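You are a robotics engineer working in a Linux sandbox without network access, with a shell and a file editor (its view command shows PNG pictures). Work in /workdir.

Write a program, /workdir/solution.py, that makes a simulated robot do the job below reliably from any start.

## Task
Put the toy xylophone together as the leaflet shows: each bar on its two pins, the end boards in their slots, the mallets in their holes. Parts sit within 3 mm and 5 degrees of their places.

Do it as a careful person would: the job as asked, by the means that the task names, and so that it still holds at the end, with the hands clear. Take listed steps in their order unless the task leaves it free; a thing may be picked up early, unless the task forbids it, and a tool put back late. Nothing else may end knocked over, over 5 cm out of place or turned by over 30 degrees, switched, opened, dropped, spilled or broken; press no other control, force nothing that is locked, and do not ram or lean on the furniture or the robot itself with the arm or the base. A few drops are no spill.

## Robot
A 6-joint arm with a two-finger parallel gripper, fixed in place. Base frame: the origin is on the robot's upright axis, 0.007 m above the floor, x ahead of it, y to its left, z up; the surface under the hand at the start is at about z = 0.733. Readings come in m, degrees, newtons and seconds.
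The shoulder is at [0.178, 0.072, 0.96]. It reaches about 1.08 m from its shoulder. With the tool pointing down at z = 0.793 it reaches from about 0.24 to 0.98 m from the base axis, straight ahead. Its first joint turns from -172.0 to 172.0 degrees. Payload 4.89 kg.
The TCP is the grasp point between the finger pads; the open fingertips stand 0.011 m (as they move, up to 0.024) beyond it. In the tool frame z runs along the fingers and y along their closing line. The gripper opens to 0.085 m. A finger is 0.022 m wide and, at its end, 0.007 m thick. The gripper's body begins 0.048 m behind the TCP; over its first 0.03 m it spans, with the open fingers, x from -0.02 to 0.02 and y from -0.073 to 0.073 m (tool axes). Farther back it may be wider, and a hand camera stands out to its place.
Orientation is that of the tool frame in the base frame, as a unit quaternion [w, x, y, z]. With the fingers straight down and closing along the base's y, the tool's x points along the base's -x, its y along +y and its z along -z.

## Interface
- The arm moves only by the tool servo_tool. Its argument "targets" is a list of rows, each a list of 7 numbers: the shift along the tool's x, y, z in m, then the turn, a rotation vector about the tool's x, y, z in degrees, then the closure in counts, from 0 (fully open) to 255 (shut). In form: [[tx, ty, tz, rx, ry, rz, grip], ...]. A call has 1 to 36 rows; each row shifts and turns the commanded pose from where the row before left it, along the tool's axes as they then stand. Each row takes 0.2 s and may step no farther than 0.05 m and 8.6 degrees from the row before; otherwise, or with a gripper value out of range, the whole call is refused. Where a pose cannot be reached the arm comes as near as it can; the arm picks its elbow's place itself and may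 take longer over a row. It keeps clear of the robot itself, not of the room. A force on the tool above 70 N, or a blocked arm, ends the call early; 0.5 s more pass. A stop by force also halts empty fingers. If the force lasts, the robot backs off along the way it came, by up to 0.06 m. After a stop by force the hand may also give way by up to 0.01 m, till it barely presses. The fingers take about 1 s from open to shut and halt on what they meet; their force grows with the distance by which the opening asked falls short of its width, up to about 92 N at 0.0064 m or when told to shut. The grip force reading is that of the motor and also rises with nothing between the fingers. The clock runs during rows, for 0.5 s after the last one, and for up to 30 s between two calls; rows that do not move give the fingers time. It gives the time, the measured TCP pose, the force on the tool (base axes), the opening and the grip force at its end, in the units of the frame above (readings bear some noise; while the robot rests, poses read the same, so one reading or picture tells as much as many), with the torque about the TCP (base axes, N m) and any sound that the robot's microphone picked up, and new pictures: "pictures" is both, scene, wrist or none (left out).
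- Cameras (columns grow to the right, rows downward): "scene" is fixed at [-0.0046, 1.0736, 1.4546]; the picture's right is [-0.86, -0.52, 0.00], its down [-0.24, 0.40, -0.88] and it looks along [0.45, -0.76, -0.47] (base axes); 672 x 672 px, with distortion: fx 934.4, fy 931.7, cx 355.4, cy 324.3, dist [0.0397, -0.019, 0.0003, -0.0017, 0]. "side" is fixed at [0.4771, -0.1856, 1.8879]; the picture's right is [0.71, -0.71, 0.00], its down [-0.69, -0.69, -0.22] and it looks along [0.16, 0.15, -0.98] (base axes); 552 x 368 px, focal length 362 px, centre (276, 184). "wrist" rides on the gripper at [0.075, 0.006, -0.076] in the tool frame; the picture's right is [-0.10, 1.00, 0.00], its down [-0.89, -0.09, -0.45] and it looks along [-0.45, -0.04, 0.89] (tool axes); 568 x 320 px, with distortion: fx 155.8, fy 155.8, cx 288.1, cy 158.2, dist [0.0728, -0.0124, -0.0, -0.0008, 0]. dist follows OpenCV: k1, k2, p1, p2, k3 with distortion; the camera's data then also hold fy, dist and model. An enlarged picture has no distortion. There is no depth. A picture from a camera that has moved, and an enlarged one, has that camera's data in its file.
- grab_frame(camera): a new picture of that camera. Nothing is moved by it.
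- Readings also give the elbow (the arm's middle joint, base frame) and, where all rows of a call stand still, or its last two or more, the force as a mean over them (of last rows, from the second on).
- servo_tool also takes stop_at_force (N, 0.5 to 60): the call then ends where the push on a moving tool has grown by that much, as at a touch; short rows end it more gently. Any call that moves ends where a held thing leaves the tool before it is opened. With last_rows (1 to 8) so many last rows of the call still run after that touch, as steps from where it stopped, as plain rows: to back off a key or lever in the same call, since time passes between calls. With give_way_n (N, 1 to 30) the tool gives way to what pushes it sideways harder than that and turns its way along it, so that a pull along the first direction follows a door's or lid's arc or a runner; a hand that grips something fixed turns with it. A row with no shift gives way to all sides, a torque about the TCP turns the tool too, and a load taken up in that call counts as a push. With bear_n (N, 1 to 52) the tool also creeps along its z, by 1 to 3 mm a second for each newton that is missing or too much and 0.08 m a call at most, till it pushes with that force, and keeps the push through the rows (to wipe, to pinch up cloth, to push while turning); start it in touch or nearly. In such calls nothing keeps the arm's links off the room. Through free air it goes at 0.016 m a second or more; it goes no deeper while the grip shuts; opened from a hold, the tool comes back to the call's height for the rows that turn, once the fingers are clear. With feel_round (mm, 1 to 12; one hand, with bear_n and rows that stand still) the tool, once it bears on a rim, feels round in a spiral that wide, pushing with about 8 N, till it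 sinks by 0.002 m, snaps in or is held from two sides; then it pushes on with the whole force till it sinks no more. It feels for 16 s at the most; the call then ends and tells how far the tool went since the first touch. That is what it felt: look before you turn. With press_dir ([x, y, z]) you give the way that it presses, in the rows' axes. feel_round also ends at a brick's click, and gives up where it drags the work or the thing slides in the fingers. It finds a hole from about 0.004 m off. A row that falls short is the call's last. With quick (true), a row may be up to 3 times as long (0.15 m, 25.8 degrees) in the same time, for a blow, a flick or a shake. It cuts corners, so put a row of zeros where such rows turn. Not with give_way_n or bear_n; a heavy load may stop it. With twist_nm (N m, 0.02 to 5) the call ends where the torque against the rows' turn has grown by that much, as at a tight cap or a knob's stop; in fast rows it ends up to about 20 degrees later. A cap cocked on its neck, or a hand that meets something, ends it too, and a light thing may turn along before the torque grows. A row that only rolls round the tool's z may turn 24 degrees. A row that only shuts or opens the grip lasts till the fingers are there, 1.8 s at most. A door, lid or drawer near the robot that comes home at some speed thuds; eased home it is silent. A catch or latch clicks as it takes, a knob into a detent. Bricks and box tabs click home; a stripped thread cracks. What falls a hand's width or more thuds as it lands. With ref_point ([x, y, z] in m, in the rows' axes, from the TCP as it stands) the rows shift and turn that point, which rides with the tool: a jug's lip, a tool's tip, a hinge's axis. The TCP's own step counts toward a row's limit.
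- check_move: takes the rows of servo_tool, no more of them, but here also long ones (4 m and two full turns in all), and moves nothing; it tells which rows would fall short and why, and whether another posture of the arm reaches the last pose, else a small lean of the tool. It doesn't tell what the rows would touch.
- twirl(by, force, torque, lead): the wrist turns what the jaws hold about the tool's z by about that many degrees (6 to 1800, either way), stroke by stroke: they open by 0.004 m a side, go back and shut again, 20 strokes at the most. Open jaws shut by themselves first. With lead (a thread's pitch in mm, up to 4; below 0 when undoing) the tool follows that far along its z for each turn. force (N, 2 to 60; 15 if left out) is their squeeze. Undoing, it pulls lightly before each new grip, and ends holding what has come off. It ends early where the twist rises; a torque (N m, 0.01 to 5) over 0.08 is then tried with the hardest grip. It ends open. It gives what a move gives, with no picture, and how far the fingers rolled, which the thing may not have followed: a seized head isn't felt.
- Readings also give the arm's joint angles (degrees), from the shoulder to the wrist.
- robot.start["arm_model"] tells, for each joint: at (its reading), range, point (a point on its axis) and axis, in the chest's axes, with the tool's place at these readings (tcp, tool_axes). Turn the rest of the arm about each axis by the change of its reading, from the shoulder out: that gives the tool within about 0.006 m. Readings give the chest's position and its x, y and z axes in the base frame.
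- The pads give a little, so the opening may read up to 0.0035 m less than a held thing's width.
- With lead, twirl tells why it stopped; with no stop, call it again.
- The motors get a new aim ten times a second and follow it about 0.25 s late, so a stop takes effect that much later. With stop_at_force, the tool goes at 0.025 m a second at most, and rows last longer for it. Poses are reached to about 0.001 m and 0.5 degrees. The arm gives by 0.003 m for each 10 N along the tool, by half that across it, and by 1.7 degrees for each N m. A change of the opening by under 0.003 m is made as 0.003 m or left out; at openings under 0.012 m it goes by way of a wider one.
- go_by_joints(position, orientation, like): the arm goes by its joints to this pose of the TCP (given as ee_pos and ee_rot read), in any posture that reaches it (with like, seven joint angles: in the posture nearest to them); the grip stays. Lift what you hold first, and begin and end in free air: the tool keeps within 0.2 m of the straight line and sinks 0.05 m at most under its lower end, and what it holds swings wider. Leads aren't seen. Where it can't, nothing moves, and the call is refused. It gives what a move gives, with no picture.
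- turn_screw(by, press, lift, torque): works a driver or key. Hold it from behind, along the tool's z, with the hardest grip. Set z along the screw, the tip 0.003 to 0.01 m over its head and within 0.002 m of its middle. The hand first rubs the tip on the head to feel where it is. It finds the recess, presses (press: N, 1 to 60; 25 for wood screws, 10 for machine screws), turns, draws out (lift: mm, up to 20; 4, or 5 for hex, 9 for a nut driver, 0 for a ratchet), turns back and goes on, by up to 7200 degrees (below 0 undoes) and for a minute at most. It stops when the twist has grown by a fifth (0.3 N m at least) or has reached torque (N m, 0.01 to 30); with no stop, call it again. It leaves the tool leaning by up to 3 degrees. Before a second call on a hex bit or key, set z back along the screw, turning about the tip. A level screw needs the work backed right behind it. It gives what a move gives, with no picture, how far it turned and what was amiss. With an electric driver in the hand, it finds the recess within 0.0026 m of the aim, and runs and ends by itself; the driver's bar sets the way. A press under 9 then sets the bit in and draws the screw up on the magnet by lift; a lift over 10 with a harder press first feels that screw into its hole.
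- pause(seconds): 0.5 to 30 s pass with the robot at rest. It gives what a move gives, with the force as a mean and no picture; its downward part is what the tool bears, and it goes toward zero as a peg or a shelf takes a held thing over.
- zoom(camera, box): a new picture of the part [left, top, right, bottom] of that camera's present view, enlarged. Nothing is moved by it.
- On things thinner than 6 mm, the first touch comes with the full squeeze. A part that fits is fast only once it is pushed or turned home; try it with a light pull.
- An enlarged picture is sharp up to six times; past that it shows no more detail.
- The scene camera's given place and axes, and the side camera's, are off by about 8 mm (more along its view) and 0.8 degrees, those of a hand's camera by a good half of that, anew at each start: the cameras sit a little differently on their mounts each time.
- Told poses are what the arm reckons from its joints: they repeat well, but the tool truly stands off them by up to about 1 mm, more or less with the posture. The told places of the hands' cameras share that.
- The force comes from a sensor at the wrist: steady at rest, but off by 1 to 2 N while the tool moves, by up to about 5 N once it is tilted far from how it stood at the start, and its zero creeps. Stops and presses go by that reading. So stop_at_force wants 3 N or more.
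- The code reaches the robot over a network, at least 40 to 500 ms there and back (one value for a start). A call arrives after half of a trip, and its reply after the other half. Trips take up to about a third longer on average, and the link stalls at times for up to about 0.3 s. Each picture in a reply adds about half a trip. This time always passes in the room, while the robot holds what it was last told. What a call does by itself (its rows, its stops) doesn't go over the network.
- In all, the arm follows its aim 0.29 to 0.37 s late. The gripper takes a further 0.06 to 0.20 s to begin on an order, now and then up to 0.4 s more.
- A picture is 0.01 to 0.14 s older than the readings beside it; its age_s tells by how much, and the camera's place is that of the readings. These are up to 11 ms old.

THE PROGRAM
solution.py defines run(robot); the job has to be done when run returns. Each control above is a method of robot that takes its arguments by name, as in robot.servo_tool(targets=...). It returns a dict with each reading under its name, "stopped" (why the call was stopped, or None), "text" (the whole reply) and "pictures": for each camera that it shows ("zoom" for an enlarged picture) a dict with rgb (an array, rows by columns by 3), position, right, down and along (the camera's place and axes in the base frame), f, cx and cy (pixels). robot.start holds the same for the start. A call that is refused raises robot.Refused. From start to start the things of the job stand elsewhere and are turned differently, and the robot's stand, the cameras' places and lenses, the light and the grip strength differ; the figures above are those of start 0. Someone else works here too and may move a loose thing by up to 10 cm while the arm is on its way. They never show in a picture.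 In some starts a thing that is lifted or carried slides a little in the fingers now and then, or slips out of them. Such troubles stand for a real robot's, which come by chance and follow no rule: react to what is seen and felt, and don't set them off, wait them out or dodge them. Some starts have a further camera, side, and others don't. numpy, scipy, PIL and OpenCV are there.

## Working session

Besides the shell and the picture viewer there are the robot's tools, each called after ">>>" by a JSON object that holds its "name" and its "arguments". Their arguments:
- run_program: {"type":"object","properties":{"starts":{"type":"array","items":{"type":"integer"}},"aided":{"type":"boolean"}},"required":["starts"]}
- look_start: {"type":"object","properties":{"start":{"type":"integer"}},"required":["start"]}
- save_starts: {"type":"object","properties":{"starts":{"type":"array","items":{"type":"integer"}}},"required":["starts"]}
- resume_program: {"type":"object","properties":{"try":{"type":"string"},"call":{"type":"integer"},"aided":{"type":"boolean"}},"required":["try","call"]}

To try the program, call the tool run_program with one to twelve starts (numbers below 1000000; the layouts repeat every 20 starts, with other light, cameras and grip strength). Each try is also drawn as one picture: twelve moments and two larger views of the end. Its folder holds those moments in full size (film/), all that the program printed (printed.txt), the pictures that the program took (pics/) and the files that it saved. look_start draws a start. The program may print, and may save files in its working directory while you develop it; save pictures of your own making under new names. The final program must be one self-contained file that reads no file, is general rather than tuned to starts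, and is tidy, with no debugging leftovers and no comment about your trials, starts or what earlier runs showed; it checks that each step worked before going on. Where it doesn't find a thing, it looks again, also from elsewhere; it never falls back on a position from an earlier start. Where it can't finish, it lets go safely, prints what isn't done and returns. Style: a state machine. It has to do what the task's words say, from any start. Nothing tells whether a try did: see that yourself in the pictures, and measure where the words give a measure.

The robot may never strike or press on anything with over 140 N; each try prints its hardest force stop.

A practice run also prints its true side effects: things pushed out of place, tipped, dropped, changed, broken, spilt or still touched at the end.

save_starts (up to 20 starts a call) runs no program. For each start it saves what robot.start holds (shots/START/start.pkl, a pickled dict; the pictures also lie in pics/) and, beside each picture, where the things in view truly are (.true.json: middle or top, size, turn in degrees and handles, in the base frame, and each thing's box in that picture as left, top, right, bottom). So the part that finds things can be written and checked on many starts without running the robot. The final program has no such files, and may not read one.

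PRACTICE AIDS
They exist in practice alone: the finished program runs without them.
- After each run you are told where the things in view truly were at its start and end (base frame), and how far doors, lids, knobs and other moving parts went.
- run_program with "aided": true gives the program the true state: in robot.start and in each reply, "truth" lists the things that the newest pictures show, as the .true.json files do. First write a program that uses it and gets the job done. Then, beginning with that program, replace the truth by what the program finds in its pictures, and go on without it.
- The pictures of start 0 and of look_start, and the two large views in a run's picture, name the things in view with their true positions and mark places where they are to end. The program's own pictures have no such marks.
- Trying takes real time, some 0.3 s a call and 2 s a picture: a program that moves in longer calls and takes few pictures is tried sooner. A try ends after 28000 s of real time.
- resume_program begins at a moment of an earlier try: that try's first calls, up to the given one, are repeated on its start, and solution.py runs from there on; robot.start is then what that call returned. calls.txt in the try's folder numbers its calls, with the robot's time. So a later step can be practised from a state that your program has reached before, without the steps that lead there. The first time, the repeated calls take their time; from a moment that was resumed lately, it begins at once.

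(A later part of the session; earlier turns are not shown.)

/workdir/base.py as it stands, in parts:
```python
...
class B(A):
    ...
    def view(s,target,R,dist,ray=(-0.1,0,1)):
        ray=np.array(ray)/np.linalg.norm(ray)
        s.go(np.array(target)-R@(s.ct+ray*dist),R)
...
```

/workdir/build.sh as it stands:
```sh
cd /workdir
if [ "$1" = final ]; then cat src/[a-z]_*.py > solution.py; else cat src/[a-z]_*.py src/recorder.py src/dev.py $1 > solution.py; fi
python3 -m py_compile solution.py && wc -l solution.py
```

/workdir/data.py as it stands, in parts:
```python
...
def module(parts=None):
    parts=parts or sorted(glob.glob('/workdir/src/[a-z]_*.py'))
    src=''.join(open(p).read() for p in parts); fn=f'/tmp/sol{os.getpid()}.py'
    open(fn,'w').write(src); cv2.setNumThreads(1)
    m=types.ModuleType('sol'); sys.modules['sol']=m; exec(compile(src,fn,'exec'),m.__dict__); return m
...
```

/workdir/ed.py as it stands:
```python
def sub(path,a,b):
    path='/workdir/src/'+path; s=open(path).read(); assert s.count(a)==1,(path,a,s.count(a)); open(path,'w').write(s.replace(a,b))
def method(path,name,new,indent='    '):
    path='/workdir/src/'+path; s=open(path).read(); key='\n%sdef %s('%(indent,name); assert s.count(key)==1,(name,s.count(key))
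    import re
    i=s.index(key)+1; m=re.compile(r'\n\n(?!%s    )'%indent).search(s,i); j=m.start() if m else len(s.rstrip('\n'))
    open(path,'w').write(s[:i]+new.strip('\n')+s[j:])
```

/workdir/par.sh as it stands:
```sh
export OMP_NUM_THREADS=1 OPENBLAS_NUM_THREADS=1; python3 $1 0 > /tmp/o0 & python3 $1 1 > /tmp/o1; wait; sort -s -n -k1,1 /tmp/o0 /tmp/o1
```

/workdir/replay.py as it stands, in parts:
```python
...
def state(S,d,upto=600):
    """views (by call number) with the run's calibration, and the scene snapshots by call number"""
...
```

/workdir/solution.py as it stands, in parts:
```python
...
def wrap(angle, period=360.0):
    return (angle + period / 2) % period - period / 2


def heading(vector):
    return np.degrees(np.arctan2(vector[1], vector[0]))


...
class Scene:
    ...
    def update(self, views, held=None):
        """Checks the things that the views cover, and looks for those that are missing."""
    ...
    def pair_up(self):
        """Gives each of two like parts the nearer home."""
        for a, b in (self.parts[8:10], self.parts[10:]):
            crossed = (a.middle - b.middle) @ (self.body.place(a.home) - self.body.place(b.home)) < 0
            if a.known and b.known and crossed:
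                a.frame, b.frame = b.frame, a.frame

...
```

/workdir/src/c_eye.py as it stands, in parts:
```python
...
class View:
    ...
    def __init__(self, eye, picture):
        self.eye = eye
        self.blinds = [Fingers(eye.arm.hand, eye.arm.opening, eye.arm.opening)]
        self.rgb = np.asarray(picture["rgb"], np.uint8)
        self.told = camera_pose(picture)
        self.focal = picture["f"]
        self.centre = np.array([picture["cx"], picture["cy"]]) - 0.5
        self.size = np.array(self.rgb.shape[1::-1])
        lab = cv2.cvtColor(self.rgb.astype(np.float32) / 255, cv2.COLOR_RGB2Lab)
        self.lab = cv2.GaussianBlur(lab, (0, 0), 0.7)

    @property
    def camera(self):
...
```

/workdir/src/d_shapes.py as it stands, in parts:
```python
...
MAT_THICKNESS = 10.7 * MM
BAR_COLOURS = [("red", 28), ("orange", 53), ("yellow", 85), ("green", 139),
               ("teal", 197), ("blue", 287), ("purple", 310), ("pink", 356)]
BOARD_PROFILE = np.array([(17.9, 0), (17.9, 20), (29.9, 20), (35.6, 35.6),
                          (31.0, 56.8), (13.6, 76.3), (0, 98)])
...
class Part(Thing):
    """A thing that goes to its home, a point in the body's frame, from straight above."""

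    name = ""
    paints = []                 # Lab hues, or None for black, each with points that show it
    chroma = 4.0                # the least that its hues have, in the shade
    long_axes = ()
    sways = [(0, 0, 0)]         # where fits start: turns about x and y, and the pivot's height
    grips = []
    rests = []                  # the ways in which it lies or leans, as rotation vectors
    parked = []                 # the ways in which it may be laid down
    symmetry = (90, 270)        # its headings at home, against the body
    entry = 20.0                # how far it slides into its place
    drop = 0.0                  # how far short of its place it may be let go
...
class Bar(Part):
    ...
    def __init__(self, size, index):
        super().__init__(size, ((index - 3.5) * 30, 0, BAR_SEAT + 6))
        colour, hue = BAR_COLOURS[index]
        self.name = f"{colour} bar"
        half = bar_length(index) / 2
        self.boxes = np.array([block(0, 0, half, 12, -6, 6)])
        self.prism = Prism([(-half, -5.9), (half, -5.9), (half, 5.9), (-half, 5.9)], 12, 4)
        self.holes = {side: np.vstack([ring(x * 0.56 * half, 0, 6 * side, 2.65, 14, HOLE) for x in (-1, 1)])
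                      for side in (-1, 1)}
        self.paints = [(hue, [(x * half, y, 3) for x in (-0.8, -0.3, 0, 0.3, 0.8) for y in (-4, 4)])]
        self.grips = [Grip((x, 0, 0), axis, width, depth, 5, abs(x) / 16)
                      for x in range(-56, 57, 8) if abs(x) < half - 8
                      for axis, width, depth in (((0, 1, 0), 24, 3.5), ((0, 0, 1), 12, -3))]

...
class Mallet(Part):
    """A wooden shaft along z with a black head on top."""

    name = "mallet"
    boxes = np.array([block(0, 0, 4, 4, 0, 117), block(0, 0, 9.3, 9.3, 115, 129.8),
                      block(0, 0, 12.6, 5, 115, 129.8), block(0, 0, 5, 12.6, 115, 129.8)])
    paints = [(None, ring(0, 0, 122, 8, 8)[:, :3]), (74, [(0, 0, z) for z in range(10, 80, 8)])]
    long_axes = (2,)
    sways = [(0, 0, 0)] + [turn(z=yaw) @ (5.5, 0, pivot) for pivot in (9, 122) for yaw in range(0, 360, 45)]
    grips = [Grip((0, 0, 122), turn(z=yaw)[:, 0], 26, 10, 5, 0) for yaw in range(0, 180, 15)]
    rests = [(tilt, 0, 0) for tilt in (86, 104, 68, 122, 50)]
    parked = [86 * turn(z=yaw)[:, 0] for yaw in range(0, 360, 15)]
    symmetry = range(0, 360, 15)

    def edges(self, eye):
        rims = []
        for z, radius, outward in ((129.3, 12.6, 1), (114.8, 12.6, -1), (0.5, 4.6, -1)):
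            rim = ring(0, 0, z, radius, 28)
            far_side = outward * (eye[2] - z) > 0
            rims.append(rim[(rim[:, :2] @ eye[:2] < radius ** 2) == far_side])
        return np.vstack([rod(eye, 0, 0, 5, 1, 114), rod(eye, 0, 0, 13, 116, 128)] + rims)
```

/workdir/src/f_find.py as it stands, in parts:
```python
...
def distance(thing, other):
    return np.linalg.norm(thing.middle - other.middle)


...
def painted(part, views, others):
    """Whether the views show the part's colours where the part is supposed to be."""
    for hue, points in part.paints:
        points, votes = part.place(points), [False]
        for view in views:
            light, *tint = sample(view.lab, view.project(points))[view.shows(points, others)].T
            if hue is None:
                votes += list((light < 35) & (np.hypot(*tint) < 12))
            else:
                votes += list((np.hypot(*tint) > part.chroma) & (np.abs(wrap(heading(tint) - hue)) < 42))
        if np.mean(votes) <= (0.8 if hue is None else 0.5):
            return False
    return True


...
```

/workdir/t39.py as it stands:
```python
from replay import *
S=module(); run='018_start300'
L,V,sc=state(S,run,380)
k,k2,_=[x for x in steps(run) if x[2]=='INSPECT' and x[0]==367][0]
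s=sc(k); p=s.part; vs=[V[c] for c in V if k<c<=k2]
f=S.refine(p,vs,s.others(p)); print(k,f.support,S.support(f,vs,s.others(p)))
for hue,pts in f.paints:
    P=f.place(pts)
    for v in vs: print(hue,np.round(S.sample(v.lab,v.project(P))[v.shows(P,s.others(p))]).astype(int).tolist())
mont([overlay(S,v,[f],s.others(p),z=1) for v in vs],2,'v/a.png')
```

```bash
cd /workdir && cat > /tmp/e.py <<'EOF'
from ed import *
sub('d_shapes.py','''BAR_COLOURS = [("red", 28), ("orange", 53), ("yellow", 85), ("green", 139),
               ("teal", 197), ("blue", 287), ("purple", 310), ("pink", 356)]
''','''BAR_COLOURS = [("red", 31, 42), ("orange", 53, 42), ("yellow", 85, 42), ("green", 139, 42),
               ("teal", 194, 58), ("blue", 287, 42), ("purple", 312, 42), ("pink", 356, 42)]
''')
sub('d_shapes.py','colour, hue = BAR_COLOURS[index]','colour, hue, self.hue_leeway = BAR_COLOURS[index]')
sub('d_shapes.py','''    chroma = 4.0  ''','''    hue_leeway = 42.0           # how far the light may shift its hues
    chroma = 4.0  ''')
sub('d_shapes.py','(74, [(0, 0, z)','(71, [(0, 0, z)')
sub('c_eye.py','''        self.lab = cv2.GaussianBlur(lab, (0, 0), 0.7)
''','''        self.lab = cv2.GaussianBlur(lab, (0, 0), 0.7)
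        self.black = max(35.0, np.percentile(lab[..., 0], 95) / 2)      # the lightest that black looks
''')
sub('f_find.py','(light < 35)','(light < view.black)')
EOF
PYTHONPATH=. python3 /tmp/e.py && bash build.sh final && python3 t39.py | head -1 && cat > t42.py <<'EOF'
from replay import *
S=module()
for run in sorted(glob.glob('runs/018_*')+glob.glob('runs/017_*'))[int(sys.argv[1])::2]:
    L,V,sc=state(S,run,62); old=sc(61); s=sc(61); s.holders=[]; t=time.time()
    for p in s.parts: p.known=False
    s.update(list(V.values())[:22]); s.pair_up()
    print(run.split('start')[1],'%.1f mm'%max(S.distance(a,b)*1e3 for a,b in zip(s.parts,old.parts)),len(s.known),'%.0fs'%(time.time()-t),flush=True)
EOF
timeout 560 bash par.sh t42.py | tr '\n' ';'; grep -n -i -E "truth|open\(|pickle|debug|trial|start [0-9]|print\(" solution.py
```

```text
1591 solution.py
367 0.9446954727172852 0.9446954727172852
2 0.0 mm 12 85s;5 0.0 mm 12 18s;6 0.0 mm 12 17s;8 0.0 mm 12 18s;11 0.0 mm 12 17s;15 0.0 mm 12 16s;300 0.0 mm 12 17s;301 0.0 mm 12 16s;310 0.0 mm 12 18s;313 0.0 mm 12 18s;315 0.0 mm 12 16s;316 0.0 mm 12 17s;317 0.0 mm 12 41s;318 0.0 mm 12 15s;319 0.0 mm 12 17s;327 0.0 mm 12 18s;329 0.0 mm 12 15s;332 0.0 mm 12 17s;820:    plan, trials = plan_around(views, rough, 0.22), []
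824:        trials.append((fit(guess, plan.views, (6, 4, 3, 2, 1), scale=0.03, mount=1), eye.correction))
825:    body, eye.correction = max(trials, key=lambda trial: trial[0].support)
834:    eye, group, swings, trials = view.eye, Thing(things[0].frame, things[0].size), [], []
841:        trials.append((seen.support, eye.correction))
842:    best, eye.correction = max(trials, key=lambda trial: trial[0])
877:        trial = fit(part.swayed(*sway), views, (5, 3, 2, 1), others, tilt=20, stretch=stretch)
878:        if trial.support > best.support + 0.02:
879:            best = trial
1250:            print(f"Trouble: {trouble}.")
1383:        print(f"The {self.part.name} is not in the fingers.")
1582:        print("Not in place: " + ", ".join(left) if left else "The xylophone is complete.")
```

```bash
cd /workdir && cat > /tmp/e.py <<'EOF'
from ed import *
sub('f_find.py','''                votes += list((np.hypot(*tint) > part.chroma) & (np.abs(wrap(heading(tint) - hue)) < 42))
''','''                near = np.abs(wrap(heading(tint) - hue)) < part.hue_leeway
                votes += list(near & (np.hypot(*tint) > part.chroma))
''')
EOF
PYTHONPATH=. python3 /tmp/e.py && sed -i 's/\btrials\b/options/g; s/\btrial\b/option/g' src/f_find.py && bash build.sh final && timeout 560 bash par.sh t42.py | tr '\n' ';'; echo; grep -n "hue_leeway" solution.py; awk 'length>110' solution.py; grep -n "#" solution.py | grep -v -- "-----"; tail -5 solution.py; cp solution.py final_v1.py
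```

```text
1592 solution.py
2 0.0 mm 12 79s;5 0.0 mm 12 17s;6 0.0 mm 12 17s;8 0.0 mm 12 16s;11 0.0 mm 12 16s;15 0.0 mm 12 15s;300 0.0 mm 12 16s;301 0.0 mm 12 15s;310 0.0 mm 12 19s;313 0.0 mm 12 17s;315 0.0 mm 12 18s;316 0.0 mm 12 17s;317 0.0 mm 12 44s;318 0.0 mm 12 16s;319 0.0 mm 12 16s;327 0.0 mm 12 18s;329 0.0 mm 12 13s;332 0.0 mm 12 18s;
508:    hue_leeway = 42.0           # how far the light may shift its hues
567:        colour, hue, self.hue_leeway = BAR_COLOURS[index]
866:                near = np.abs(wrap(heading(tint) - hue)) < part.hue_leeway
106:ARM_PIVOT = (0.06, 0.0, 0.96)            # where the axes of the first two joints meet
174:        # The motors take their aim in coarse steps: the true aim lies this near the hand.
228:        self.black = max(35.0, np.percentile(lab[..., 0], 95) / 2)      # the lightest that black looks
293:# An edge sample is a row: point (3), tangent (3), kind.
507:    paints = []                 # Lab hues, or None for black, each with points that show it
508:    hue_leeway = 42.0           # how far the light may shift its hues
509:    chroma = 4.0                # the least that its hues have, in the shade
511:    sways = [(0, 0, 0)]         # where fits start: turns about x and y, and the pivot's height
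513:    rests = []                  # the ways in which it lies or leans, as rotation vectors
514:    parked = []                 # the ways in which it may be laid down
515:    symmetry = (90, 270)        # its headings at home, against the body
516:    entry = 20.0                # how far it slides into its place
517:    drop = 0.0                  # how far short of its place it may be let go
794:CERTAIN, SURE, FIRM, LIKELY = 0.85, 0.75, 0.68, 0.58        # supports of a fitted shape
1200:CRUISE = 0.175                   # above the mat, and so above everything of the kit
1202:SEATED = (2.5 * MM, 4.0)         # the misfit that is accepted, a little under what the job allows
1229:        self.part = None             # the part whose turn it is
1230:        self.views = []              # the latest close views of it
1231:        self.hold = None             # its pose in the tool frame, while it is held
1232:        self.width = None            # its width between the pads
1233:        self.origin = None           # its pose when it was grasped
1234:        self.searched = False        # whether the table has been searched since it was grasped
1237:        self.reviewed = False        # whether nothing has been handled since the last review
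        return State.END


def run(robot):
    Assembly(robot).run()
```

>>> {"name": "run_program", "arguments": {"starts": [1000,1021,1042,1063,1084,1105,1126,1147,1168,1189,1210,1231], "aided": false}}

```text
start 1000: the program ran to its end; ended at 982 s after 448 calls; force stops 0; side effects: none; picture: runs/019_start1000/film.png
truly, at the start (base frame, m): xylophone body middle [0.596, 0.096, 0.789], turned -78.0 degrees; red xylophone bar middle [0.521, -0.204, 0.75], turned -42.0 degrees; orange xylophone bar middle [0.55, 0.431, 0.75], turned 6.0 degrees; yellow xylophone bar middle [0.675, -0.285, 0.75], turned 137.0 degrees; green xylophone bar middle [0.718, 0.22, 0.75], turned -27.0 degrees; teal xylophone bar middle [0.546, 0.323, 0.75], turned 90.0 degrees; blue xylophone bar middle [0.574, -0.098, 0.75], turned 72.0 degrees; purple xylophone bar middle [0.839, 0.254, 0.739], turned 103.0 degrees; pink xylophone bar middle [0.453, -0.351, 0.739], turned 67.0 degrees; gold end board middle [0.671, 0.419, 0.8], turned 81.0 degrees; toy mallet middle [0.659, 0.347, 0.818], turned 148.0 degrees; gold end board middle [0.71, -0.167, 0.8], turned -81.0 degrees; toy mallet middle [0.699, -0.095, 0.818], turned -156.0 degrees; holding block middle [0.705, -0.136, 0.757], turned 99.0 degrees; grey felt board middle [0.62, 0.107, 0.738], turned -85.0 degrees
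truly, at the end (base frame, m): xylophone body middle [0.596, 0.096, 0.789], turned -78.0 degrees; red xylophone bar middle [0.574, 0.204, 0.817], turned -78.0 degrees; orange xylophone bar middle [0.58, 0.172, 0.817], turned -78.0 degrees; yellow xylophone bar middle [0.587, 0.142, 0.817], turned 102.0 degrees; green xylophone bar middle [0.594, 0.111, 0.817], turned -78.0 degrees; teal xylophone bar middle [0.6, 0.08, 0.817], turned 103.0 degrees; blue xylophone bar middle [0.606, 0.051, 0.817], turned 101.0 degrees; purple xylophone bar middle [0.613, 0.018, 0.817], turned 102.0 degrees; pink xylophone bar middle [0.62, -0.012, 0.817], turned 102.0 degrees; gold end board middle [0.565, 0.242, 0.847], turned 102.0 degrees; toy mallet middle [0.687, 0.003, 0.819], turned 110.0 degrees; gold end board middle [0.628, -0.05, 0.847], turned -78.0 degrees; toy mallet middle [0.552, -0.026, 0.819], turned -174.0 degrees; grey felt board middle [0.62, 0.107, 0.738], turned -85.0 degrees; holding block middle [0.666, 0.388, 0.757], turned -99.0 degrees
The xylophone is complete.

start 1021: the program ran to its end; ended at 887 s after 406 calls; force stops 0; side effects: none; picture: runs/019_start1021/film.png
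truly, at the start (base frame, m): xylophone body middle [0.632, 0.098, 0.797], turned -88.0 degrees; red xylophone bar middle [0.599, 0.324, 0.758], turned -105.0 degrees; orange xylophone bar middle [0.624, -0.168, 0.758], turned -106.0 degrees; yellow xylophone bar middle [0.792, 0.202, 0.758], turned -178.0 degrees; green xylophone bar middle [0.624, -0.354, 0.748], turned 102.0 degrees; teal xylophone bar middle [0.619, 0.492, 0.758], turned 100.0 degrees; blue xylophone bar middle [0.485, -0.087, 0.748], turned 179.0 degrees; purple xylophone bar middle [0.759, 0.509, 0.758], turned 69.0 degrees; pink xylophone bar middle [0.762, -0.277, 0.758], turned 93.0 degrees; gold end board middle [0.753, 0.344, 0.808], turned -80.0 degrees; toy mallet middle [0.741, 0.416, 0.826], turned -18.0 degrees; gold end board middle [0.776, -0.202, 0.808], turned -95.0 degrees; toy mallet middle [0.781, -0.129, 0.826], turned -25.0 degrees; tea towel middle [0.658, -0.478, 0.762], its own corners [[0.688, -0.393, 0.752], [0.769, -0.517, 0.749], [0.637, -0.506, 0.789], [0.592, -0.376, 0.742]], 27% lying open
truly, at the end (base frame, m): xylophone body middle [0.632, 0.098, 0.797], turned -88.0 degrees; red xylophone bar middle [0.629, 0.207, 0.825], turned -89.0 degrees; orange xylophone bar middle [0.63, 0.176, 0.825], turned -88.0 degrees; yellow xylophone bar middle [0.631, 0.145, 0.825], turned 92.0 degrees; green xylophone bar middle [0.632, 0.113, 0.825], turned 91.0 degrees; teal xylophone bar middle [0.633, 0.083, 0.825], turned 91.0 degrees; blue xylophone bar middle [0.634, 0.052, 0.825], turned -89.0 degrees; purple xylophone bar middle [0.635, 0.02, 0.825], turned 90.0 degrees; pink xylophone bar middle [0.635, -0.011, 0.825], turned 91.0 degrees; gold end board middle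 [0.628, 0.247, 0.855], turned -88.0 degrees; toy mallet middle [0.567, -0.013, 0.827], turned -60.0 degrees; gold end board middle [0.637, -0.05, 0.855], turned -88.0 degrees; toy mallet middle [0.704, -0.008, 0.827], turned -33.0 degrees; grey felt board middle [0.672, 0.108, 0.747], turned -87.0 degrees; holding block middle [0.748, 0.375, 0.765], turned 100.0 degrees
The xylophone is complete.

start 1042: the program ran to its end; ended at 975 s after 451 calls; force stops 0; side effects: none; picture: runs/019_start1042/film.png
truly, at the start (base frame, m): xylophone body middle [0.565, 0.045, 0.796], turned -82.0 degrees; red xylophone bar middle [0.731, 0.026, 0.759], turned -66.0 degrees; orange xylophone bar middle [0.461, 0.27, 0.759], turned -82.0 degrees; yellow xylophone bar middle [0.66, 0.418, 0.759], turned 127.0 degrees; green xylophone bar middle [0.658, -0.338, 0.759], turned 102.0 degrees; teal xylophone bar middle [0.562, 0.418, 0.759], turned 138.0 degrees; blue xylophone bar middle [0.515, -0.21, 0.759], turned 141.0 degrees; purple xylophone bar middle [0.725, 0.192, 0.759], turned 150.0 degrees; pink xylophone bar middle [0.529, -0.333, 0.759], turned 20.0 degrees; gold end board middle [0.655, 0.249, 0.807], turned -94.0 degrees; toy mallet middle [0.659, 0.319, 0.824], turned 165.0 degrees; gold end board middle [0.706, -0.202, 0.807], turned 79.0 degrees; toy mallet middle [0.692, -0.272, 0.824], turned -65.0 degrees; holding block middle [0.7, -0.232, 0.765], turned -101.0 degrees; grey felt board middle [0.613, 0.026, 0.747], turned -84.0 degrees
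truly, at the end (base frame, m): xylophone body middle [0.565, 0.045, 0.796], turned -82.0 degrees; red xylophone bar middle [0.55, 0.15, 0.823], turned -82.0 degrees; orange xylophone bar middle [0.555, 0.119, 0.823], turned -82.0 degrees; yellow xylophone bar middle [0.558, 0.09, 0.823], turned 98.0 degrees; green xylophone bar middle [0.563, 0.06, 0.823], turned 99.0 degrees; teal xylophone bar middle [0.567, 0.03, 0.823], turned 98.0 degrees; blue xylophone bar middle [0.571, 0.0, 0.823], turned 99.0 degrees; purple xylophone bar middle [0.575, -0.03, 0.823], turned 98.0 degrees; pink xylophone bar middle [0.579, -0.061, 0.823], turned 98.0 degrees; gold end board middle [0.544, 0.188, 0.853], turned -82.0 degrees; toy mallet middle [0.645, -0.05, 0.825], turned 125.0 degrees; gold end board middle [0.585, -0.098, 0.853], turned 98.0 degrees; toy mallet middle [0.513, -0.069, 0.825], turned -63.0 degrees; grey felt board middle [0.613, 0.026, 0.747], turned -84.0 degrees; holding block middle [0.657, 0.279, 0.765], turned 86.0 degrees
The xylophone is complete.

start 1063: the program ran to its end; ended at 922 s after 463 calls; force stops 0; side effects: none; picture: runs/019_start1063/film.png
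truly, at the start (base frame, m): xylophone body middle [0.64, 0.062, 0.786], turned -92.0 degrees; red xylophone bar middle [0.702, -0.383, 0.739], turned 96.0 degrees; orange xylophone bar middle [0.6, 0.454, 0.749], turned -21.0 degrees; yellow xylophone bar middle [0.594, 0.316, 0.749], turned -170.0 degrees; green xylophone bar middle [0.573, -0.218, 0.749], turned 166.0 degrees; teal xylophone bar middle [0.854, 0.071, 0.739], turned -173.0 degrees; blue xylophone bar middle [0.755, 0.182, 0.749], turned -5.0 degrees; purple xylophone bar middle [0.651, -0.127, 0.749], turned 111.0 degrees; pink xylophone bar middle [0.94, 0.011, 0.739], turned 51.0 degrees; gold end board middle [0.728, 0.342, 0.797], turned 125.0 degrees; toy mallet middle [0.768, 0.285, 0.814], turned 8.0 degrees; gold end board middle [0.776, -0.235, 0.797], turned -91.0 degrees; toy mallet middle [0.778, -0.165, 0.814], turned 18.0 degrees; holding block middle [0.745, 0.318, 0.756], turned -55.0 degrees; grey felt board middle [0.682, 0.07, 0.738], turned -89.0 degrees; yellow t-shirt middle [0.642, 0.637, 0.765], its own corners (two of the hem, then the upper outer ends) [[0.648, 0.558, 0.735], [0.638, 0.63, 0.735], [0.739, 0.688, 0.734], [0.566, 0.581, 0.734]], the middle of its top edge [0.663, 0.721, 0.738], 21% lying open
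truly, at the end (base frame, m): xylophone body middle [0.64, 0.062, 0.786], turned -92.0 degrees; red xylophone bar middle [0.645, 0.167, 0.813], turned 88.0 degrees; orange xylophone bar middle [0.643, 0.137, 0.813], turned -92.0 degrees; yellow xylophone bar middle [0.642, 0.106, 0.813], turned 87.0 degrees; green xylophone bar middle [0.641, 0.077, 0.813], turned -92.0 degrees; teal xylophone bar middle [0.639, 0.048, 0.813], turned -92.0 degrees; blue xylophone bar middle [0.639, 0.017, 0.813], turned -93.0 degrees; purple xylophone bar middle [0.638, -0.012, 0.813], turned 87.0 degrees; pink xylophone bar middle [0.637, -0.043, 0.813], turned 90.0 degrees; gold end board middle [0.646, 0.204, 0.842], turned 88.0 degrees; toy mallet middle [0.571, -0.04, 0.815], turned -26.0 degrees; gold end board middle [0.635, -0.08, 0.842], turned -92.0 degrees; toy mallet middle [0.702, -0.045, 0.815], turned 19.0 degrees; grey felt board middle [0.682, 0.07, 0.738], turned -89.0 degrees; holding block middle [0.745, 0.318, 0.756], turned -55.0 degrees
The pink bar is not in the fingers.
The xylophone is complete.

start 1084: the program ran to its end; ended at 812 s after 402 calls; force stops 0; side effects: none; picture: runs/019_start1084/film.png
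truly, at the start (base frame, m): xylophone body middle [0.745, 0.053, 0.799], turned -89.0 degrees; red xylophone bar middle [0.9, -0.025, 0.76], turned 6.0 degrees; orange xylophone bar middle [0.657, 0.285, 0.76], turned 73.0 degrees; yellow xylophone bar middle [0.825, -0.288, 0.76], turned -103.0 degrees; green xylophone bar middle [0.73, 0.398, 0.76], turned 9.0 degrees; teal xylophone bar middle [0.964, 0.185, 0.75], turned -166.0 degrees; blue xylophone bar middle [0.71, -0.16, 0.76], turned -125.0 degrees; purple xylophone bar middle [0.832, 0.451, 0.76], turned -99.0 degrees; pink xylophone bar middle [0.83, -0.351, 0.757], turned -65.0 degrees; gold end board middle [0.829, 0.318, 0.811], turned -90.0 degrees; toy mallet middle [0.829, 0.393, 0.829], turned 61.0 degrees; gold end board middle [0.878, -0.159, 0.811], turned 85.0 degrees; toy mallet middle [0.871, -0.234, 0.829], turned -13.0 degrees; grey felt board middle [0.773, 0.073, 0.748], turned -88.0 degrees
truly, at the end (base frame, m): xylophone body middle [0.745, 0.053, 0.799], turned -89.0 degrees; red xylophone bar middle [0.743, 0.165, 0.828], turned 90.0 degrees; orange xylophone bar middle [0.743, 0.132, 0.828], turned 91.0 degrees; yellow xylophone bar middle [0.744, 0.102, 0.828], turned -89.0 degrees; green xylophone bar middle [0.745, 0.069, 0.828], turned -88.0 degrees; teal xylophone bar middle [0.746, 0.037, 0.828], turned -88.0 degrees; blue xylophone bar middle [0.746, 0.004, 0.828], turned -89.0 degrees; purple xylophone bar middle [0.747, -0.027, 0.828], turned -89.0 degrees; pink xylophone bar middle [0.747, -0.06, 0.828], turned -89.0 degrees; gold end board middle [0.742, 0.206, 0.859], turned -89.0 degrees; toy mallet middle [0.677, -0.061, 0.83], turned 21.0 degrees; gold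 end board middle [0.749, -0.1, 0.859], turned 91.0 degrees; toy mallet middle [0.819, -0.058, 0.831], turned -13.0 degrees; grey felt board middle [0.773, 0.073, 0.748], turned -88.0 degrees; holding block middle [0.829, 0.35, 0.767], turned 90.0 degrees
The xylophone is complete.

start 1105: the program ran to its end; ended at 888 s after 396 calls; force stops 0; side effects: none; picture: runs/019_start1105/film.png
truly, at the start (base frame, m): xylophone body middle [0.695, 0.014, 0.799], turned -99.0 degrees; red xylophone bar middle [0.704, 0.214, 0.764], turned 94.0 degrees; orange xylophone bar middle [0.63, 0.394, 0.764], turned 44.0 degrees; yellow xylophone bar middle [0.616, -0.346, 0.764], turned -19.0 degrees; green xylophone bar middle [0.673, -0.226, 0.764], turned -108.0 degrees; teal xylophone bar middle [0.815, 0.484, 0.754], turned 101.0 degrees; blue xylophone bar middle [0.71, 0.266, 0.764], turned 83.0 degrees; purple xylophone bar middle [0.705, -0.159, 0.764], turned 88.0 degrees; pink xylophone bar middle [0.965, -0.028, 0.754], turned 169.0 degrees; gold end board middle [0.831, 0.236, 0.809], turned -65.0 degrees; toy mallet middle [0.803, 0.295, 0.825], turned 25.0 degrees; gold end board middle [0.808, -0.238, 0.809], turned -90.0 degrees; toy mallet middle [0.808, -0.173, 0.825], turned 58.0 degrees; holding block middle [0.808, -0.21, 0.77], turned 90.0 degrees
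truly, at the end (base frame, m): xylophone body middle [0.695, 0.014, 0.799], turned -99.0 degrees; red xylophone bar middle [0.71, 0.111, 0.824], turned 81.0 degrees; orange xylophone bar middle [0.706, 0.084, 0.824], turned 81.0 degrees; yellow xylophone bar middle [0.702, 0.056, 0.824], turned 81.0 degrees; green xylophone bar middle [0.698, 0.028, 0.824], turned -98.0 degrees; teal xylophone bar middle [0.692, 0.001, 0.824], turned 80.0 degrees; blue xylophone bar middle [0.689, -0.026, 0.824], turned 81.0 degrees; purple xylophone bar middle [0.684, -0.054, 0.824], turned 81.0 degrees; pink xylophone bar middle [0.679, -0.082, 0.824], turned 80.0 degrees; gold end board middle [0.717, 0.145, 0.851], turned -99.0 degrees; toy mallet middle [0.619, -0.071, 0.825], turned -17.0 degrees; gold end board middle [0.674, -0.117, 0.851], turned -99.0 degrees; toy mallet middle [0.74, -0.091, 0.825], turned 46.0 degrees; grey felt board middle [0.742, 0.032, 0.754], turned -92.0 degrees; holding block middle [0.819, 0.261, 0.77], turned 115.0 degrees
The xylophone is complete.

start 1126: the program ran to its end; ended at 869 s after 452 calls; force stops 0; side effects: none; picture: runs/019_start1126/film.png
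truly, at the start (base frame, m): xylophone body middle [0.629, -0.104, 0.804], turned -86.0 degrees; red xylophone bar middle [0.6, -0.516, 0.765], turned 164.0 degrees; orange xylophone bar middle [0.567, 0.101, 0.765], turned -66.0 degrees; yellow xylophone bar middle [0.568, 0.184, 0.765], turned -54.0 degrees; green xylophone bar middle [0.62, -0.313, 0.765], turned -79.0 degrees; teal xylophone bar middle [0.934, 0.077, 0.755], turned 141.0 degrees; blue xylophone bar middle [0.743, -0.481, 0.765], turned -90.0 degrees; purple xylophone bar middle [0.692, 0.266, 0.765], turned -111.0 degrees; pink xylophone bar middle [0.549, -0.438, 0.764], turned -96.0 degrees; gold end board middle [0.713, 0.113, 0.816], turned -76.0 degrees; toy mallet middle [0.696, 0.186, 0.834], turned 175.0 degrees; gold end board middle [0.763, -0.397, 0.816], turned -72.0 degrees; toy mallet middle [0.74, -0.326, 0.834], turned 70.0 degrees; grey felt board middle [0.655, -0.115, 0.754], turned -84.0 degrees
truly, at the end (base frame, m): xylophone body middle [0.629, -0.104, 0.804], turned -86.0 degrees; red xylophone bar middle [0.622, 0.008, 0.833], turned -86.0 degrees; orange xylophone bar middle [0.623, -0.025, 0.833], turned -86.0 degrees; yellow xylophone bar middle [0.626, -0.056, 0.833], turned -86.0 degrees; green xylophone bar middle [0.627, -0.088, 0.833], turned -86.0 degrees; teal xylophone bar middle [0.631, -0.12, 0.833], turned 95.0 degrees; blue xylophone bar middle [0.633, -0.152, 0.833], turned -86.0 degrees; purple xylophone bar middle [0.635, -0.183, 0.833], turned -86.0 degrees; pink xylophone bar middle [0.638, -0.216, 0.833], turned -84.0 degrees; gold end board middle [0.617, 0.048, 0.864], turned -86.0 degrees; toy mallet middle [0.568, -0.22, 0.835], turned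 138.0 degrees; gold end board middle [0.64, -0.256, 0.864], turned -86.0 degrees; toy mallet middle [0.708, -0.211, 0.835], turned 57.0 degrees; grey felt board middle [0.655, -0.115, 0.754], turned -84.0 degrees; holding block middle [0.706, 0.145, 0.772], turned 104.0 degrees
The xylophone is complete.

start 1147: the program ran to its end; ended at 889 s after 450 calls; force stops 0; side effects: none; picture: runs/019_start1147/film.png
truly, at the start (base frame, m): xylophone body middle [0.765, -0.021, 0.802], turned -87.0 degrees; red xylophone bar middle [0.971, -0.151, 0.762], turned -59.0 degrees; orange xylophone bar middle [0.989, 0.075, 0.756], turned -175.0 degrees; yellow xylophone bar middle [0.633, 0.141, 0.765], turned -87.0 degrees; green xylophone bar middle [0.837, -0.424, 0.766], turned 111.0 degrees; teal xylophone bar middle [0.696, 0.354, 0.766], turned -29.0 degrees; blue xylophone bar middle [0.688, -0.264, 0.766], turned 115.0 degrees; purple xylophone bar middle [0.658, 0.235, 0.766], turned 175.0 degrees; pink xylophone bar middle [0.726, -0.399, 0.766], turned 126.0 degrees; gold end board middle [0.844, 0.246, 0.812], turned -90.0 degrees; toy mallet middle [0.844, 0.313, 0.828], turned -26.0 degrees; gold end board middle [0.877, -0.33, 0.812], turned -90.0 degrees; toy mallet middle [0.877, -0.263, 0.828], turned -55.0 degrees
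truly, at the end (base frame, m): xylophone body middle [0.765, -0.021, 0.802], turned -87.0 degrees; red xylophone bar middle [0.758, 0.079, 0.827], turned -87.0 degrees; orange xylophone bar middle [0.761, 0.05, 0.827], turned -86.0 degrees; yellow xylophone bar middle [0.762, 0.022, 0.827], turned -87.0 degrees; green xylophone bar middle [0.763, -0.007, 0.827], turned 94.0 degrees; teal xylophone bar middle [0.765, -0.035, 0.827], turned -86.0 degrees; blue xylophone bar middle [0.766, -0.064, 0.827], turned 95.0 degrees; purple xylophone bar middle [0.769, -0.093, 0.827], turned 93.0 degrees; pink xylophone bar middle [0.771, -0.122, 0.827], turned 94.0 degrees; gold end board middle [0.756, 0.115, 0.855], turned -87.0 degrees; toy mallet middle [0.833, -0.117, 0.829], turned -72.0 degrees; gold end board middle [0.773, -0.157, 0.855], turned -86.0 degrees; toy mallet middle [0.708, -0.124, 0.829], turned -64.0 degrees; grey felt board middle [0.786, -0.028, 0.755], turned -86.0 degrees; holding block middle [0.844, 0.275, 0.773], turned 90.0 degrees
The xylophone is complete.

start 1168: the program ran to its end; ended at 901 s after 436 calls; force stops 0; side effects: none; picture: runs/019_start1168/film.png
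truly, at the start (base frame, m): xylophone body middle [0.72, 0.016, 0.795], turned -82.0 degrees; red xylophone bar middle [0.93, -0.105, 0.754], turned -37.0 degrees; orange xylophone bar middle [0.692, 0.326, 0.759], turned -44.0 degrees; yellow xylophone bar middle [0.758, 0.22, 0.759], turned 34.0 degrees; green xylophone bar middle [0.679, -0.473, 0.749], turned -82.0 degrees; teal xylophone bar middle [0.814, 0.38, 0.759], turned 15.0 degrees; blue xylophone bar middle [0.682, -0.196, 0.759], turned 89.0 degrees; purple xylophone bar middle [0.665, -0.298, 0.759], turned -13.0 degrees; pink xylophone bar middle [0.863, 0.061, 0.759], turned -144.0 degrees; gold end board middle [0.835, 0.277, 0.805], turned 96.0 degrees; toy mallet middle [0.842, 0.21, 0.822], turned -143.0 degrees; gold end board middle [0.859, -0.25, 0.805], turned -75.0 degrees; toy mallet middle [0.842, -0.184, 0.822], turned 159.0 degrees; grey felt board middle [0.757, 0.01, 0.748], turned -89.0 degrees
truly, at the end (base frame, m): xylophone body middle [0.72, 0.016, 0.795], turned -82.0 degrees; red xylophone bar middle [0.706, 0.116, 0.821], turned 98.0 degrees; orange xylophone bar middle [0.709, 0.087, 0.821], turned -82.0 degrees; yellow xylophone bar middle [0.714, 0.058, 0.821], turned 98.0 degrees; green xylophone bar middle [0.718, 0.03, 0.821], turned -81.0 degrees; teal xylophone bar middle [0.722, 0.001, 0.821], turned 99.0 degrees; blue xylophone bar middle [0.726, -0.027, 0.821], turned 98.0 degrees; purple xylophone bar middle [0.73, -0.056, 0.821], turned 100.0 degrees; pink xylophone bar middle [0.734, -0.085, 0.821], turned -81.0 degrees; gold end board middle [0.7, 0.152, 0.849], turned 99.0 degrees; toy mallet middle [0.797, -0.075, 0.823], turned -176.0 degrees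; gold end board middle [0.74, -0.12, 0.849], turned -82.0 degrees; toy mallet middle [0.671, -0.093, 0.823], turned 143.0 degrees; grey felt board middle [0.757, 0.01, 0.748], turned -89.0 degrees; holding block middle [0.838, 0.248, 0.765], turned -84.0 degrees
The xylophone is complete.

start 1189: the program ran to its end; ended at 826 s after 415 calls; force stops 0; side effects: none; picture: runs/019_start1189/film.png
truly, at the start (base frame, m): xylophone body middle [0.759, 0.005, 0.8], turned -72.0 degrees; red xylophone bar middle [1.029, 0.005, 0.749], turned -177.0 degrees; orange xylophone bar middle [1.016, 0.228, 0.749], turned 179.0 degrees; yellow xylophone bar middle [0.736, 0.21, 0.76], turned -86.0 degrees; green xylophone bar middle [0.873, -0.411, 0.759], turned 10.0 degrees; teal xylophone bar middle [0.638, 0.336, 0.76], turned -158.0 degrees; blue xylophone bar middle [0.733, -0.225, 0.76], turned 128.0 degrees; purple xylophone bar middle [0.725, -0.327, 0.76], turned -19.0 degrees; pink xylophone bar middle [0.905, 0.111, 0.76], turned 16.0 degrees; gold end board middle [0.855, 0.294, 0.812], turned 102.0 degrees; toy mallet middle [0.87, 0.22, 0.83], turned -151.0 degrees; gold end board middle [0.91, -0.303, 0.812], turned -79.0 degrees; toy mallet middle [0.896, -0.229, 0.83], turned -180.0 degrees
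truly, at the end (base frame, m): xylophone body middle [0.759, 0.005, 0.8], turned -72.0 degrees; red xylophone bar middle [0.726, 0.113, 0.829], turned -73.0 degrees; orange xylophone bar middle [0.734, 0.083, 0.829], turned 107.0 degrees; yellow xylophone bar middle [0.746, 0.051, 0.829], turned -72.0 degrees; green xylophone bar middle [0.755, 0.021, 0.829], turned 108.0 degrees; teal xylophone bar middle [0.765, -0.01, 0.829], turned 108.0 degrees; blue xylophone bar middle [0.774, -0.041, 0.829], turned 108.0 degrees; purple xylophone bar middle [0.784, -0.072, 0.829], turned 107.0 degrees; pink xylophone bar middle [0.794, -0.103, 0.829], turned -72.0 degrees; gold end board middle [0.713, 0.152, 0.86], turned 108.0 degrees; toy mallet middle [0.862, -0.082, 0.831], turned -175.0 degrees; gold end board middle [0.807, -0.142, 0.86], turned -72.0 degrees; toy mallet middle [0.725, -0.125, 0.831], turned 172.0 degrees; grey felt board middle [0.787, -0.005, 0.748], turned -85.0 degrees; holding block middle [0.861, 0.262, 0.767], turned -78.0 degrees
The xylophone is complete.

start 1210: the program ran to its end; ended at 867 s after 393 calls; force stops 0; side effects: none; picture: runs/019_start1210/film.png
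truly, at the start (base frame, m): xylophone body middle [0.749, -0.012, 0.805], turned -100.0 degrees; red xylophone bar middle [0.924, -0.099, 0.763], turned 3.0 degrees; orange xylophone bar middle [0.689, 0.325, 0.767], turned 15.0 degrees; yellow xylophone bar middle [0.735, 0.214, 0.767], turned 100.0 degrees; green xylophone bar middle [0.702, -0.398, 0.767], turned 97.0 degrees; teal xylophone bar middle [0.904, 0.393, 0.767], turned 30.0 degrees; blue xylophone bar middle [0.609, -0.226, 0.765], turned 115.0 degrees; purple xylophone bar middle [0.948, 0.079, 0.763], turned -23.0 degrees; pink xylophone bar middle [0.707, -0.323, 0.767], turned 134.0 degrees; gold end board middle [0.912, 0.285, 0.816], turned 65.0 degrees; toy mallet middle [0.883, 0.22, 0.834], turned -93.0 degrees; gold end board middle [0.836, -0.332, 0.816], turned -89.0 degrees; toy mallet middle [0.835, -0.26, 0.834], turned -165.0 degrees; grey felt board middle [0.784, -0.006, 0.755], turned -97.0 degrees
truly, at the end (base frame, m): xylophone body middle [0.749, -0.012, 0.805], turned -100.0 degrees; red xylophone bar middle [0.768, 0.093, 0.833], turned 81.0 degrees; orange xylophone bar middle [0.762, 0.063, 0.833], turned -100.0 degrees; yellow xylophone bar middle [0.757, 0.033, 0.833], turned 80.0 degrees; green xylophone bar middle [0.752, 0.003, 0.833], turned 80.0 degrees; teal xylophone bar middle [0.746, -0.027, 0.833], turned 79.0 degrees; blue xylophone bar middle [0.741, -0.057, 0.833], turned 80.0 degrees; purple xylophone bar middle [0.735, -0.088, 0.833], turned -100.0 degrees; pink xylophone bar middle [0.73, -0.118, 0.833], turned 80.0 degrees; gold end board middle [0.775, 0.131, 0.862], turned 80.0 degrees; toy mallet middle [0.663, -0.106, 0.835], turned -137.0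 degrees; gold end board middle [0.723, -0.156, 0.862], turned -100.0 degrees; toy mallet middle [0.796, -0.13, 0.835], turned -167.0 degrees; grey felt board middle [0.784, -0.006, 0.755], turned -97.0 degrees; holding block middle [0.9, 0.257, 0.774], turned -115.0 degrees
The xylophone is complete.

start 1231: the program ran to its end; ended at 899 s after 470 calls; force stops 0; side effects: none; picture: runs/019_start1231/film.png
truly, at the start (base frame, m): xylophone body middle [0.662, 0.026, 0.802], turned -94.0 degrees; red xylophone bar middle [0.723, -0.423, 0.755], turned 92.0 degrees; orange xylophone bar middle [0.549, 0.41, 0.766], turned -77.0 degrees; yellow xylophone bar middle [0.713, 0.416, 0.766], turned -41.0 degrees; green xylophone bar middle [0.591, -0.372, 0.763], turned 176.0 degrees; teal xylophone bar middle [0.638, 0.247, 0.766], turned 113.0 degrees; blue xylophone bar middle [0.672, -0.161, 0.766], turned -94.0 degrees; purple xylophone bar middle [0.581, 0.318, 0.766], turned -174.0 degrees; pink xylophone bar middle [0.559, -0.269, 0.766], turned -108.0 degrees; gold end board middle [0.763, 0.264, 0.812], turned -91.0 degrees; toy mallet middle [0.764, 0.332, 0.829], turned -172.0 degrees; gold end board middle [0.793, -0.231, 0.812], turned -97.0 degrees; toy mallet middle [0.801, -0.163, 0.829], turned -132.0 degrees; grey felt board middle [0.685, 0.039, 0.754], turned -88.0 degrees; holding block middle [0.763, 0.293, 0.772], turned 89.0 degrees
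truly, at the end (base frame, m): xylophone body middle [0.662, 0.026, 0.802], turned -94.0 degrees; red xylophone bar middle [0.67, 0.128, 0.828], turned 86.0 degrees; orange xylophone bar middle [0.668, 0.098, 0.828], turned -95.0 degrees; yellow xylophone bar middle [0.666, 0.07, 0.828], turned -94.0 degrees; green xylophone bar middle [0.663, 0.041, 0.828], turned -94.0 degrees; teal xylophone bar middle [0.661, 0.011, 0.828], turned 85.0 degrees; blue xylophone bar middle [0.66, -0.018, 0.828], turned -94.0 degrees; purple xylophone bar middle [0.657, -0.048, 0.828], turned 86.0 degrees; pink xylophone bar middle [0.655, -0.076, 0.828], turned -94.0 degrees; gold end board middle [0.673, 0.164, 0.856], turned -94.0 degrees; toy mallet middle [0.591, -0.072, 0.83], turned 138.0 degrees; gold end board middle [0.653, -0.113, 0.856], turned -94.0 degrees; toy mallet middle [0.719, -0.081, 0.83], turned -146.0 degrees; grey felt board middle [0.685, 0.039, 0.754], turned -88.0 degrees; holding block middle [0.763, 0.293, 0.772], turned 89.0 degrees
The xylophone is complete.
```

```bash
cd /workdir && cmp solution.py final_v1.py && wc -l solution.py && ls runs | tail -15 && ls runs/019_start1063 runs/019_start1063/film && grep -il "left the tool" runs/019_*/calls.txt; for d in runs/019_*; do echo "== $d"; cat $d/printed.txt; done
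```

```text
1592 solution.py
018_start327
018_start329
018_start332
019_start1000
019_start1021
019_start1042
019_start1063
019_start1084
019_start1105
019_start1126
019_start1147
019_start1168
019_start1189
019_start1210
019_start1231
runs/019_start1063:
calls.txt
film
film.png
pics
printed.txt
solution.py

runs/019_start1063/film:
00_0s.png
01_28s.png
02_53s.png
03_139s.png
04_182s.png
05_231s.png
06_286s.png
07_358s.png
08_447s.png
09_623s.png
10_770s.png
11_922s.png
== runs/019_start1000
The xylophone is complete.
== runs/019_start1021
The xylophone is complete.
== runs/019_start1042
The xylophone is complete.
== runs/019_start1063
The pink bar is not in the fingers.
The xylophone is complete.
== runs/019_start1084
The xylophone is complete.
== runs/019_start1105
The xylophone is complete.
== runs/019_start1126
The xylophone is complete.
== runs/019_start1147
The xylophone is complete.
== runs/019_start1168
The xylophone is complete.
== runs/019_start1189
The xylophone is complete.
== runs/019_start1210
The xylophone is complete.
== runs/019_start1231
The xylophone is complete.
```

```bash
cd /workdir && ls && ls src && cat chk.py && ls shots | head -50
```

```text
__pycache__
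an.py
base.py
build.sh
cal
chk.py
data.py
ed.py
final_v1.py
g0.pkl
g1.pkl
logs.py
measure.py
measure2.py
mont.py
moves.py
ortho.py
ov.py
ovh.py
par.sh
pics
replay.py
rp.py
runs
shots
solution.py
src
start0
t1.py
t10.py
t11.py
t12.py
t13.py
t14.py
t15.py
t16.py
t17.py
t18.py
t19.py
t2.py
t20.py
t21.py
t22.py
t23.py
t24.py
t25.py
t26.py
t27.py
t28.py
t29.py
t3.py
t30.py
t31.py
t32.py
t33.py
t34.py
t35.py
t36.py
t37.py
t38.py
t39.py
t4.py
t40.py
t41.py
t42.py
t5.py
t6.py
t7.py
t8.py
t9.py
tr.py
truthlib.py
v
a_head.py
b_arm.py
c_eye.py
collect.py
d_shapes.py
dev.py
e_fit.py
exp1.py
exp2.py
exp3.py
f_find.py
g_plan.py
h_scene.py
i_job.py
recorder.py
# chk.py GLOB : true end misfits of aided runs
import sys,glob,pickle,numpy as np
C='red orange yellow green teal blue purple pink'.split()
for d in sorted(glob.glob('runs/'+sys.argv[1]),key=lambda d:int(d.split('start')[1])):
    f=open(d+'/log.pkl','rb'); TT=[]
    while True:
        try: n,a,r=pickle.load(f)
        except EOFError: break
        if r.get('truth'): TT.append(r['truth'])
    T=max(TT[-3:],key=len); b=[t for t in T if 'body' in t['name']][0]
    s=b['size'][0]/316.3; y=np.radians(b['yaw'])
    bd=[t for t in T if 'end board' in t['name']]
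    v=np.subtract(bd[0]['centre'],bd[1]['centre'])[:2]; v*=np.sign(v@[np.cos(y),np.sin(y)]); y=np.arctan2(v[1],v[0])
    R=np.array([[np.cos(y),np.sin(y),0],[-np.sin(y),np.cos(y),0],[0,0,1]]); o=np.array(b['centre'])-[0,0,43*s]; out={'bar':[],'board':[],'mallet':[]}
    for t in T:
        p=R@(t['centre']-o); n=t['name']; dy=abs((t['yaw']-np.degrees(y)+90)%180-90) if 'yaw' in t else 0
        if 'xylophone bar' in n: k,h='bar',((C.index(n.split()[0])-3.5)*30,0,70.2)
        elif 'end board' in n: k,h='board',(np.sign(p[0])*143.2,0,99.6)
        elif 'mallet' in n: k,h,dy='mallet',(105.1,np.sign(p[1])*66,71.8),0
        else: continue
        out[k].append((np.linalg.norm(p-np.multiply(h,s))*1e3,dy,min(t['tilt'],180-t['tilt'])))
    print(d[5:],*('%s n%d %.1fmm yaw%.1f tilt%d |'%(k,len(v),*np.max(v,0)) for k,v in out.items()))
0
1
10
11
12
13
14
15
16
17
18
19
2
3
4
5
6
7
8
9
```

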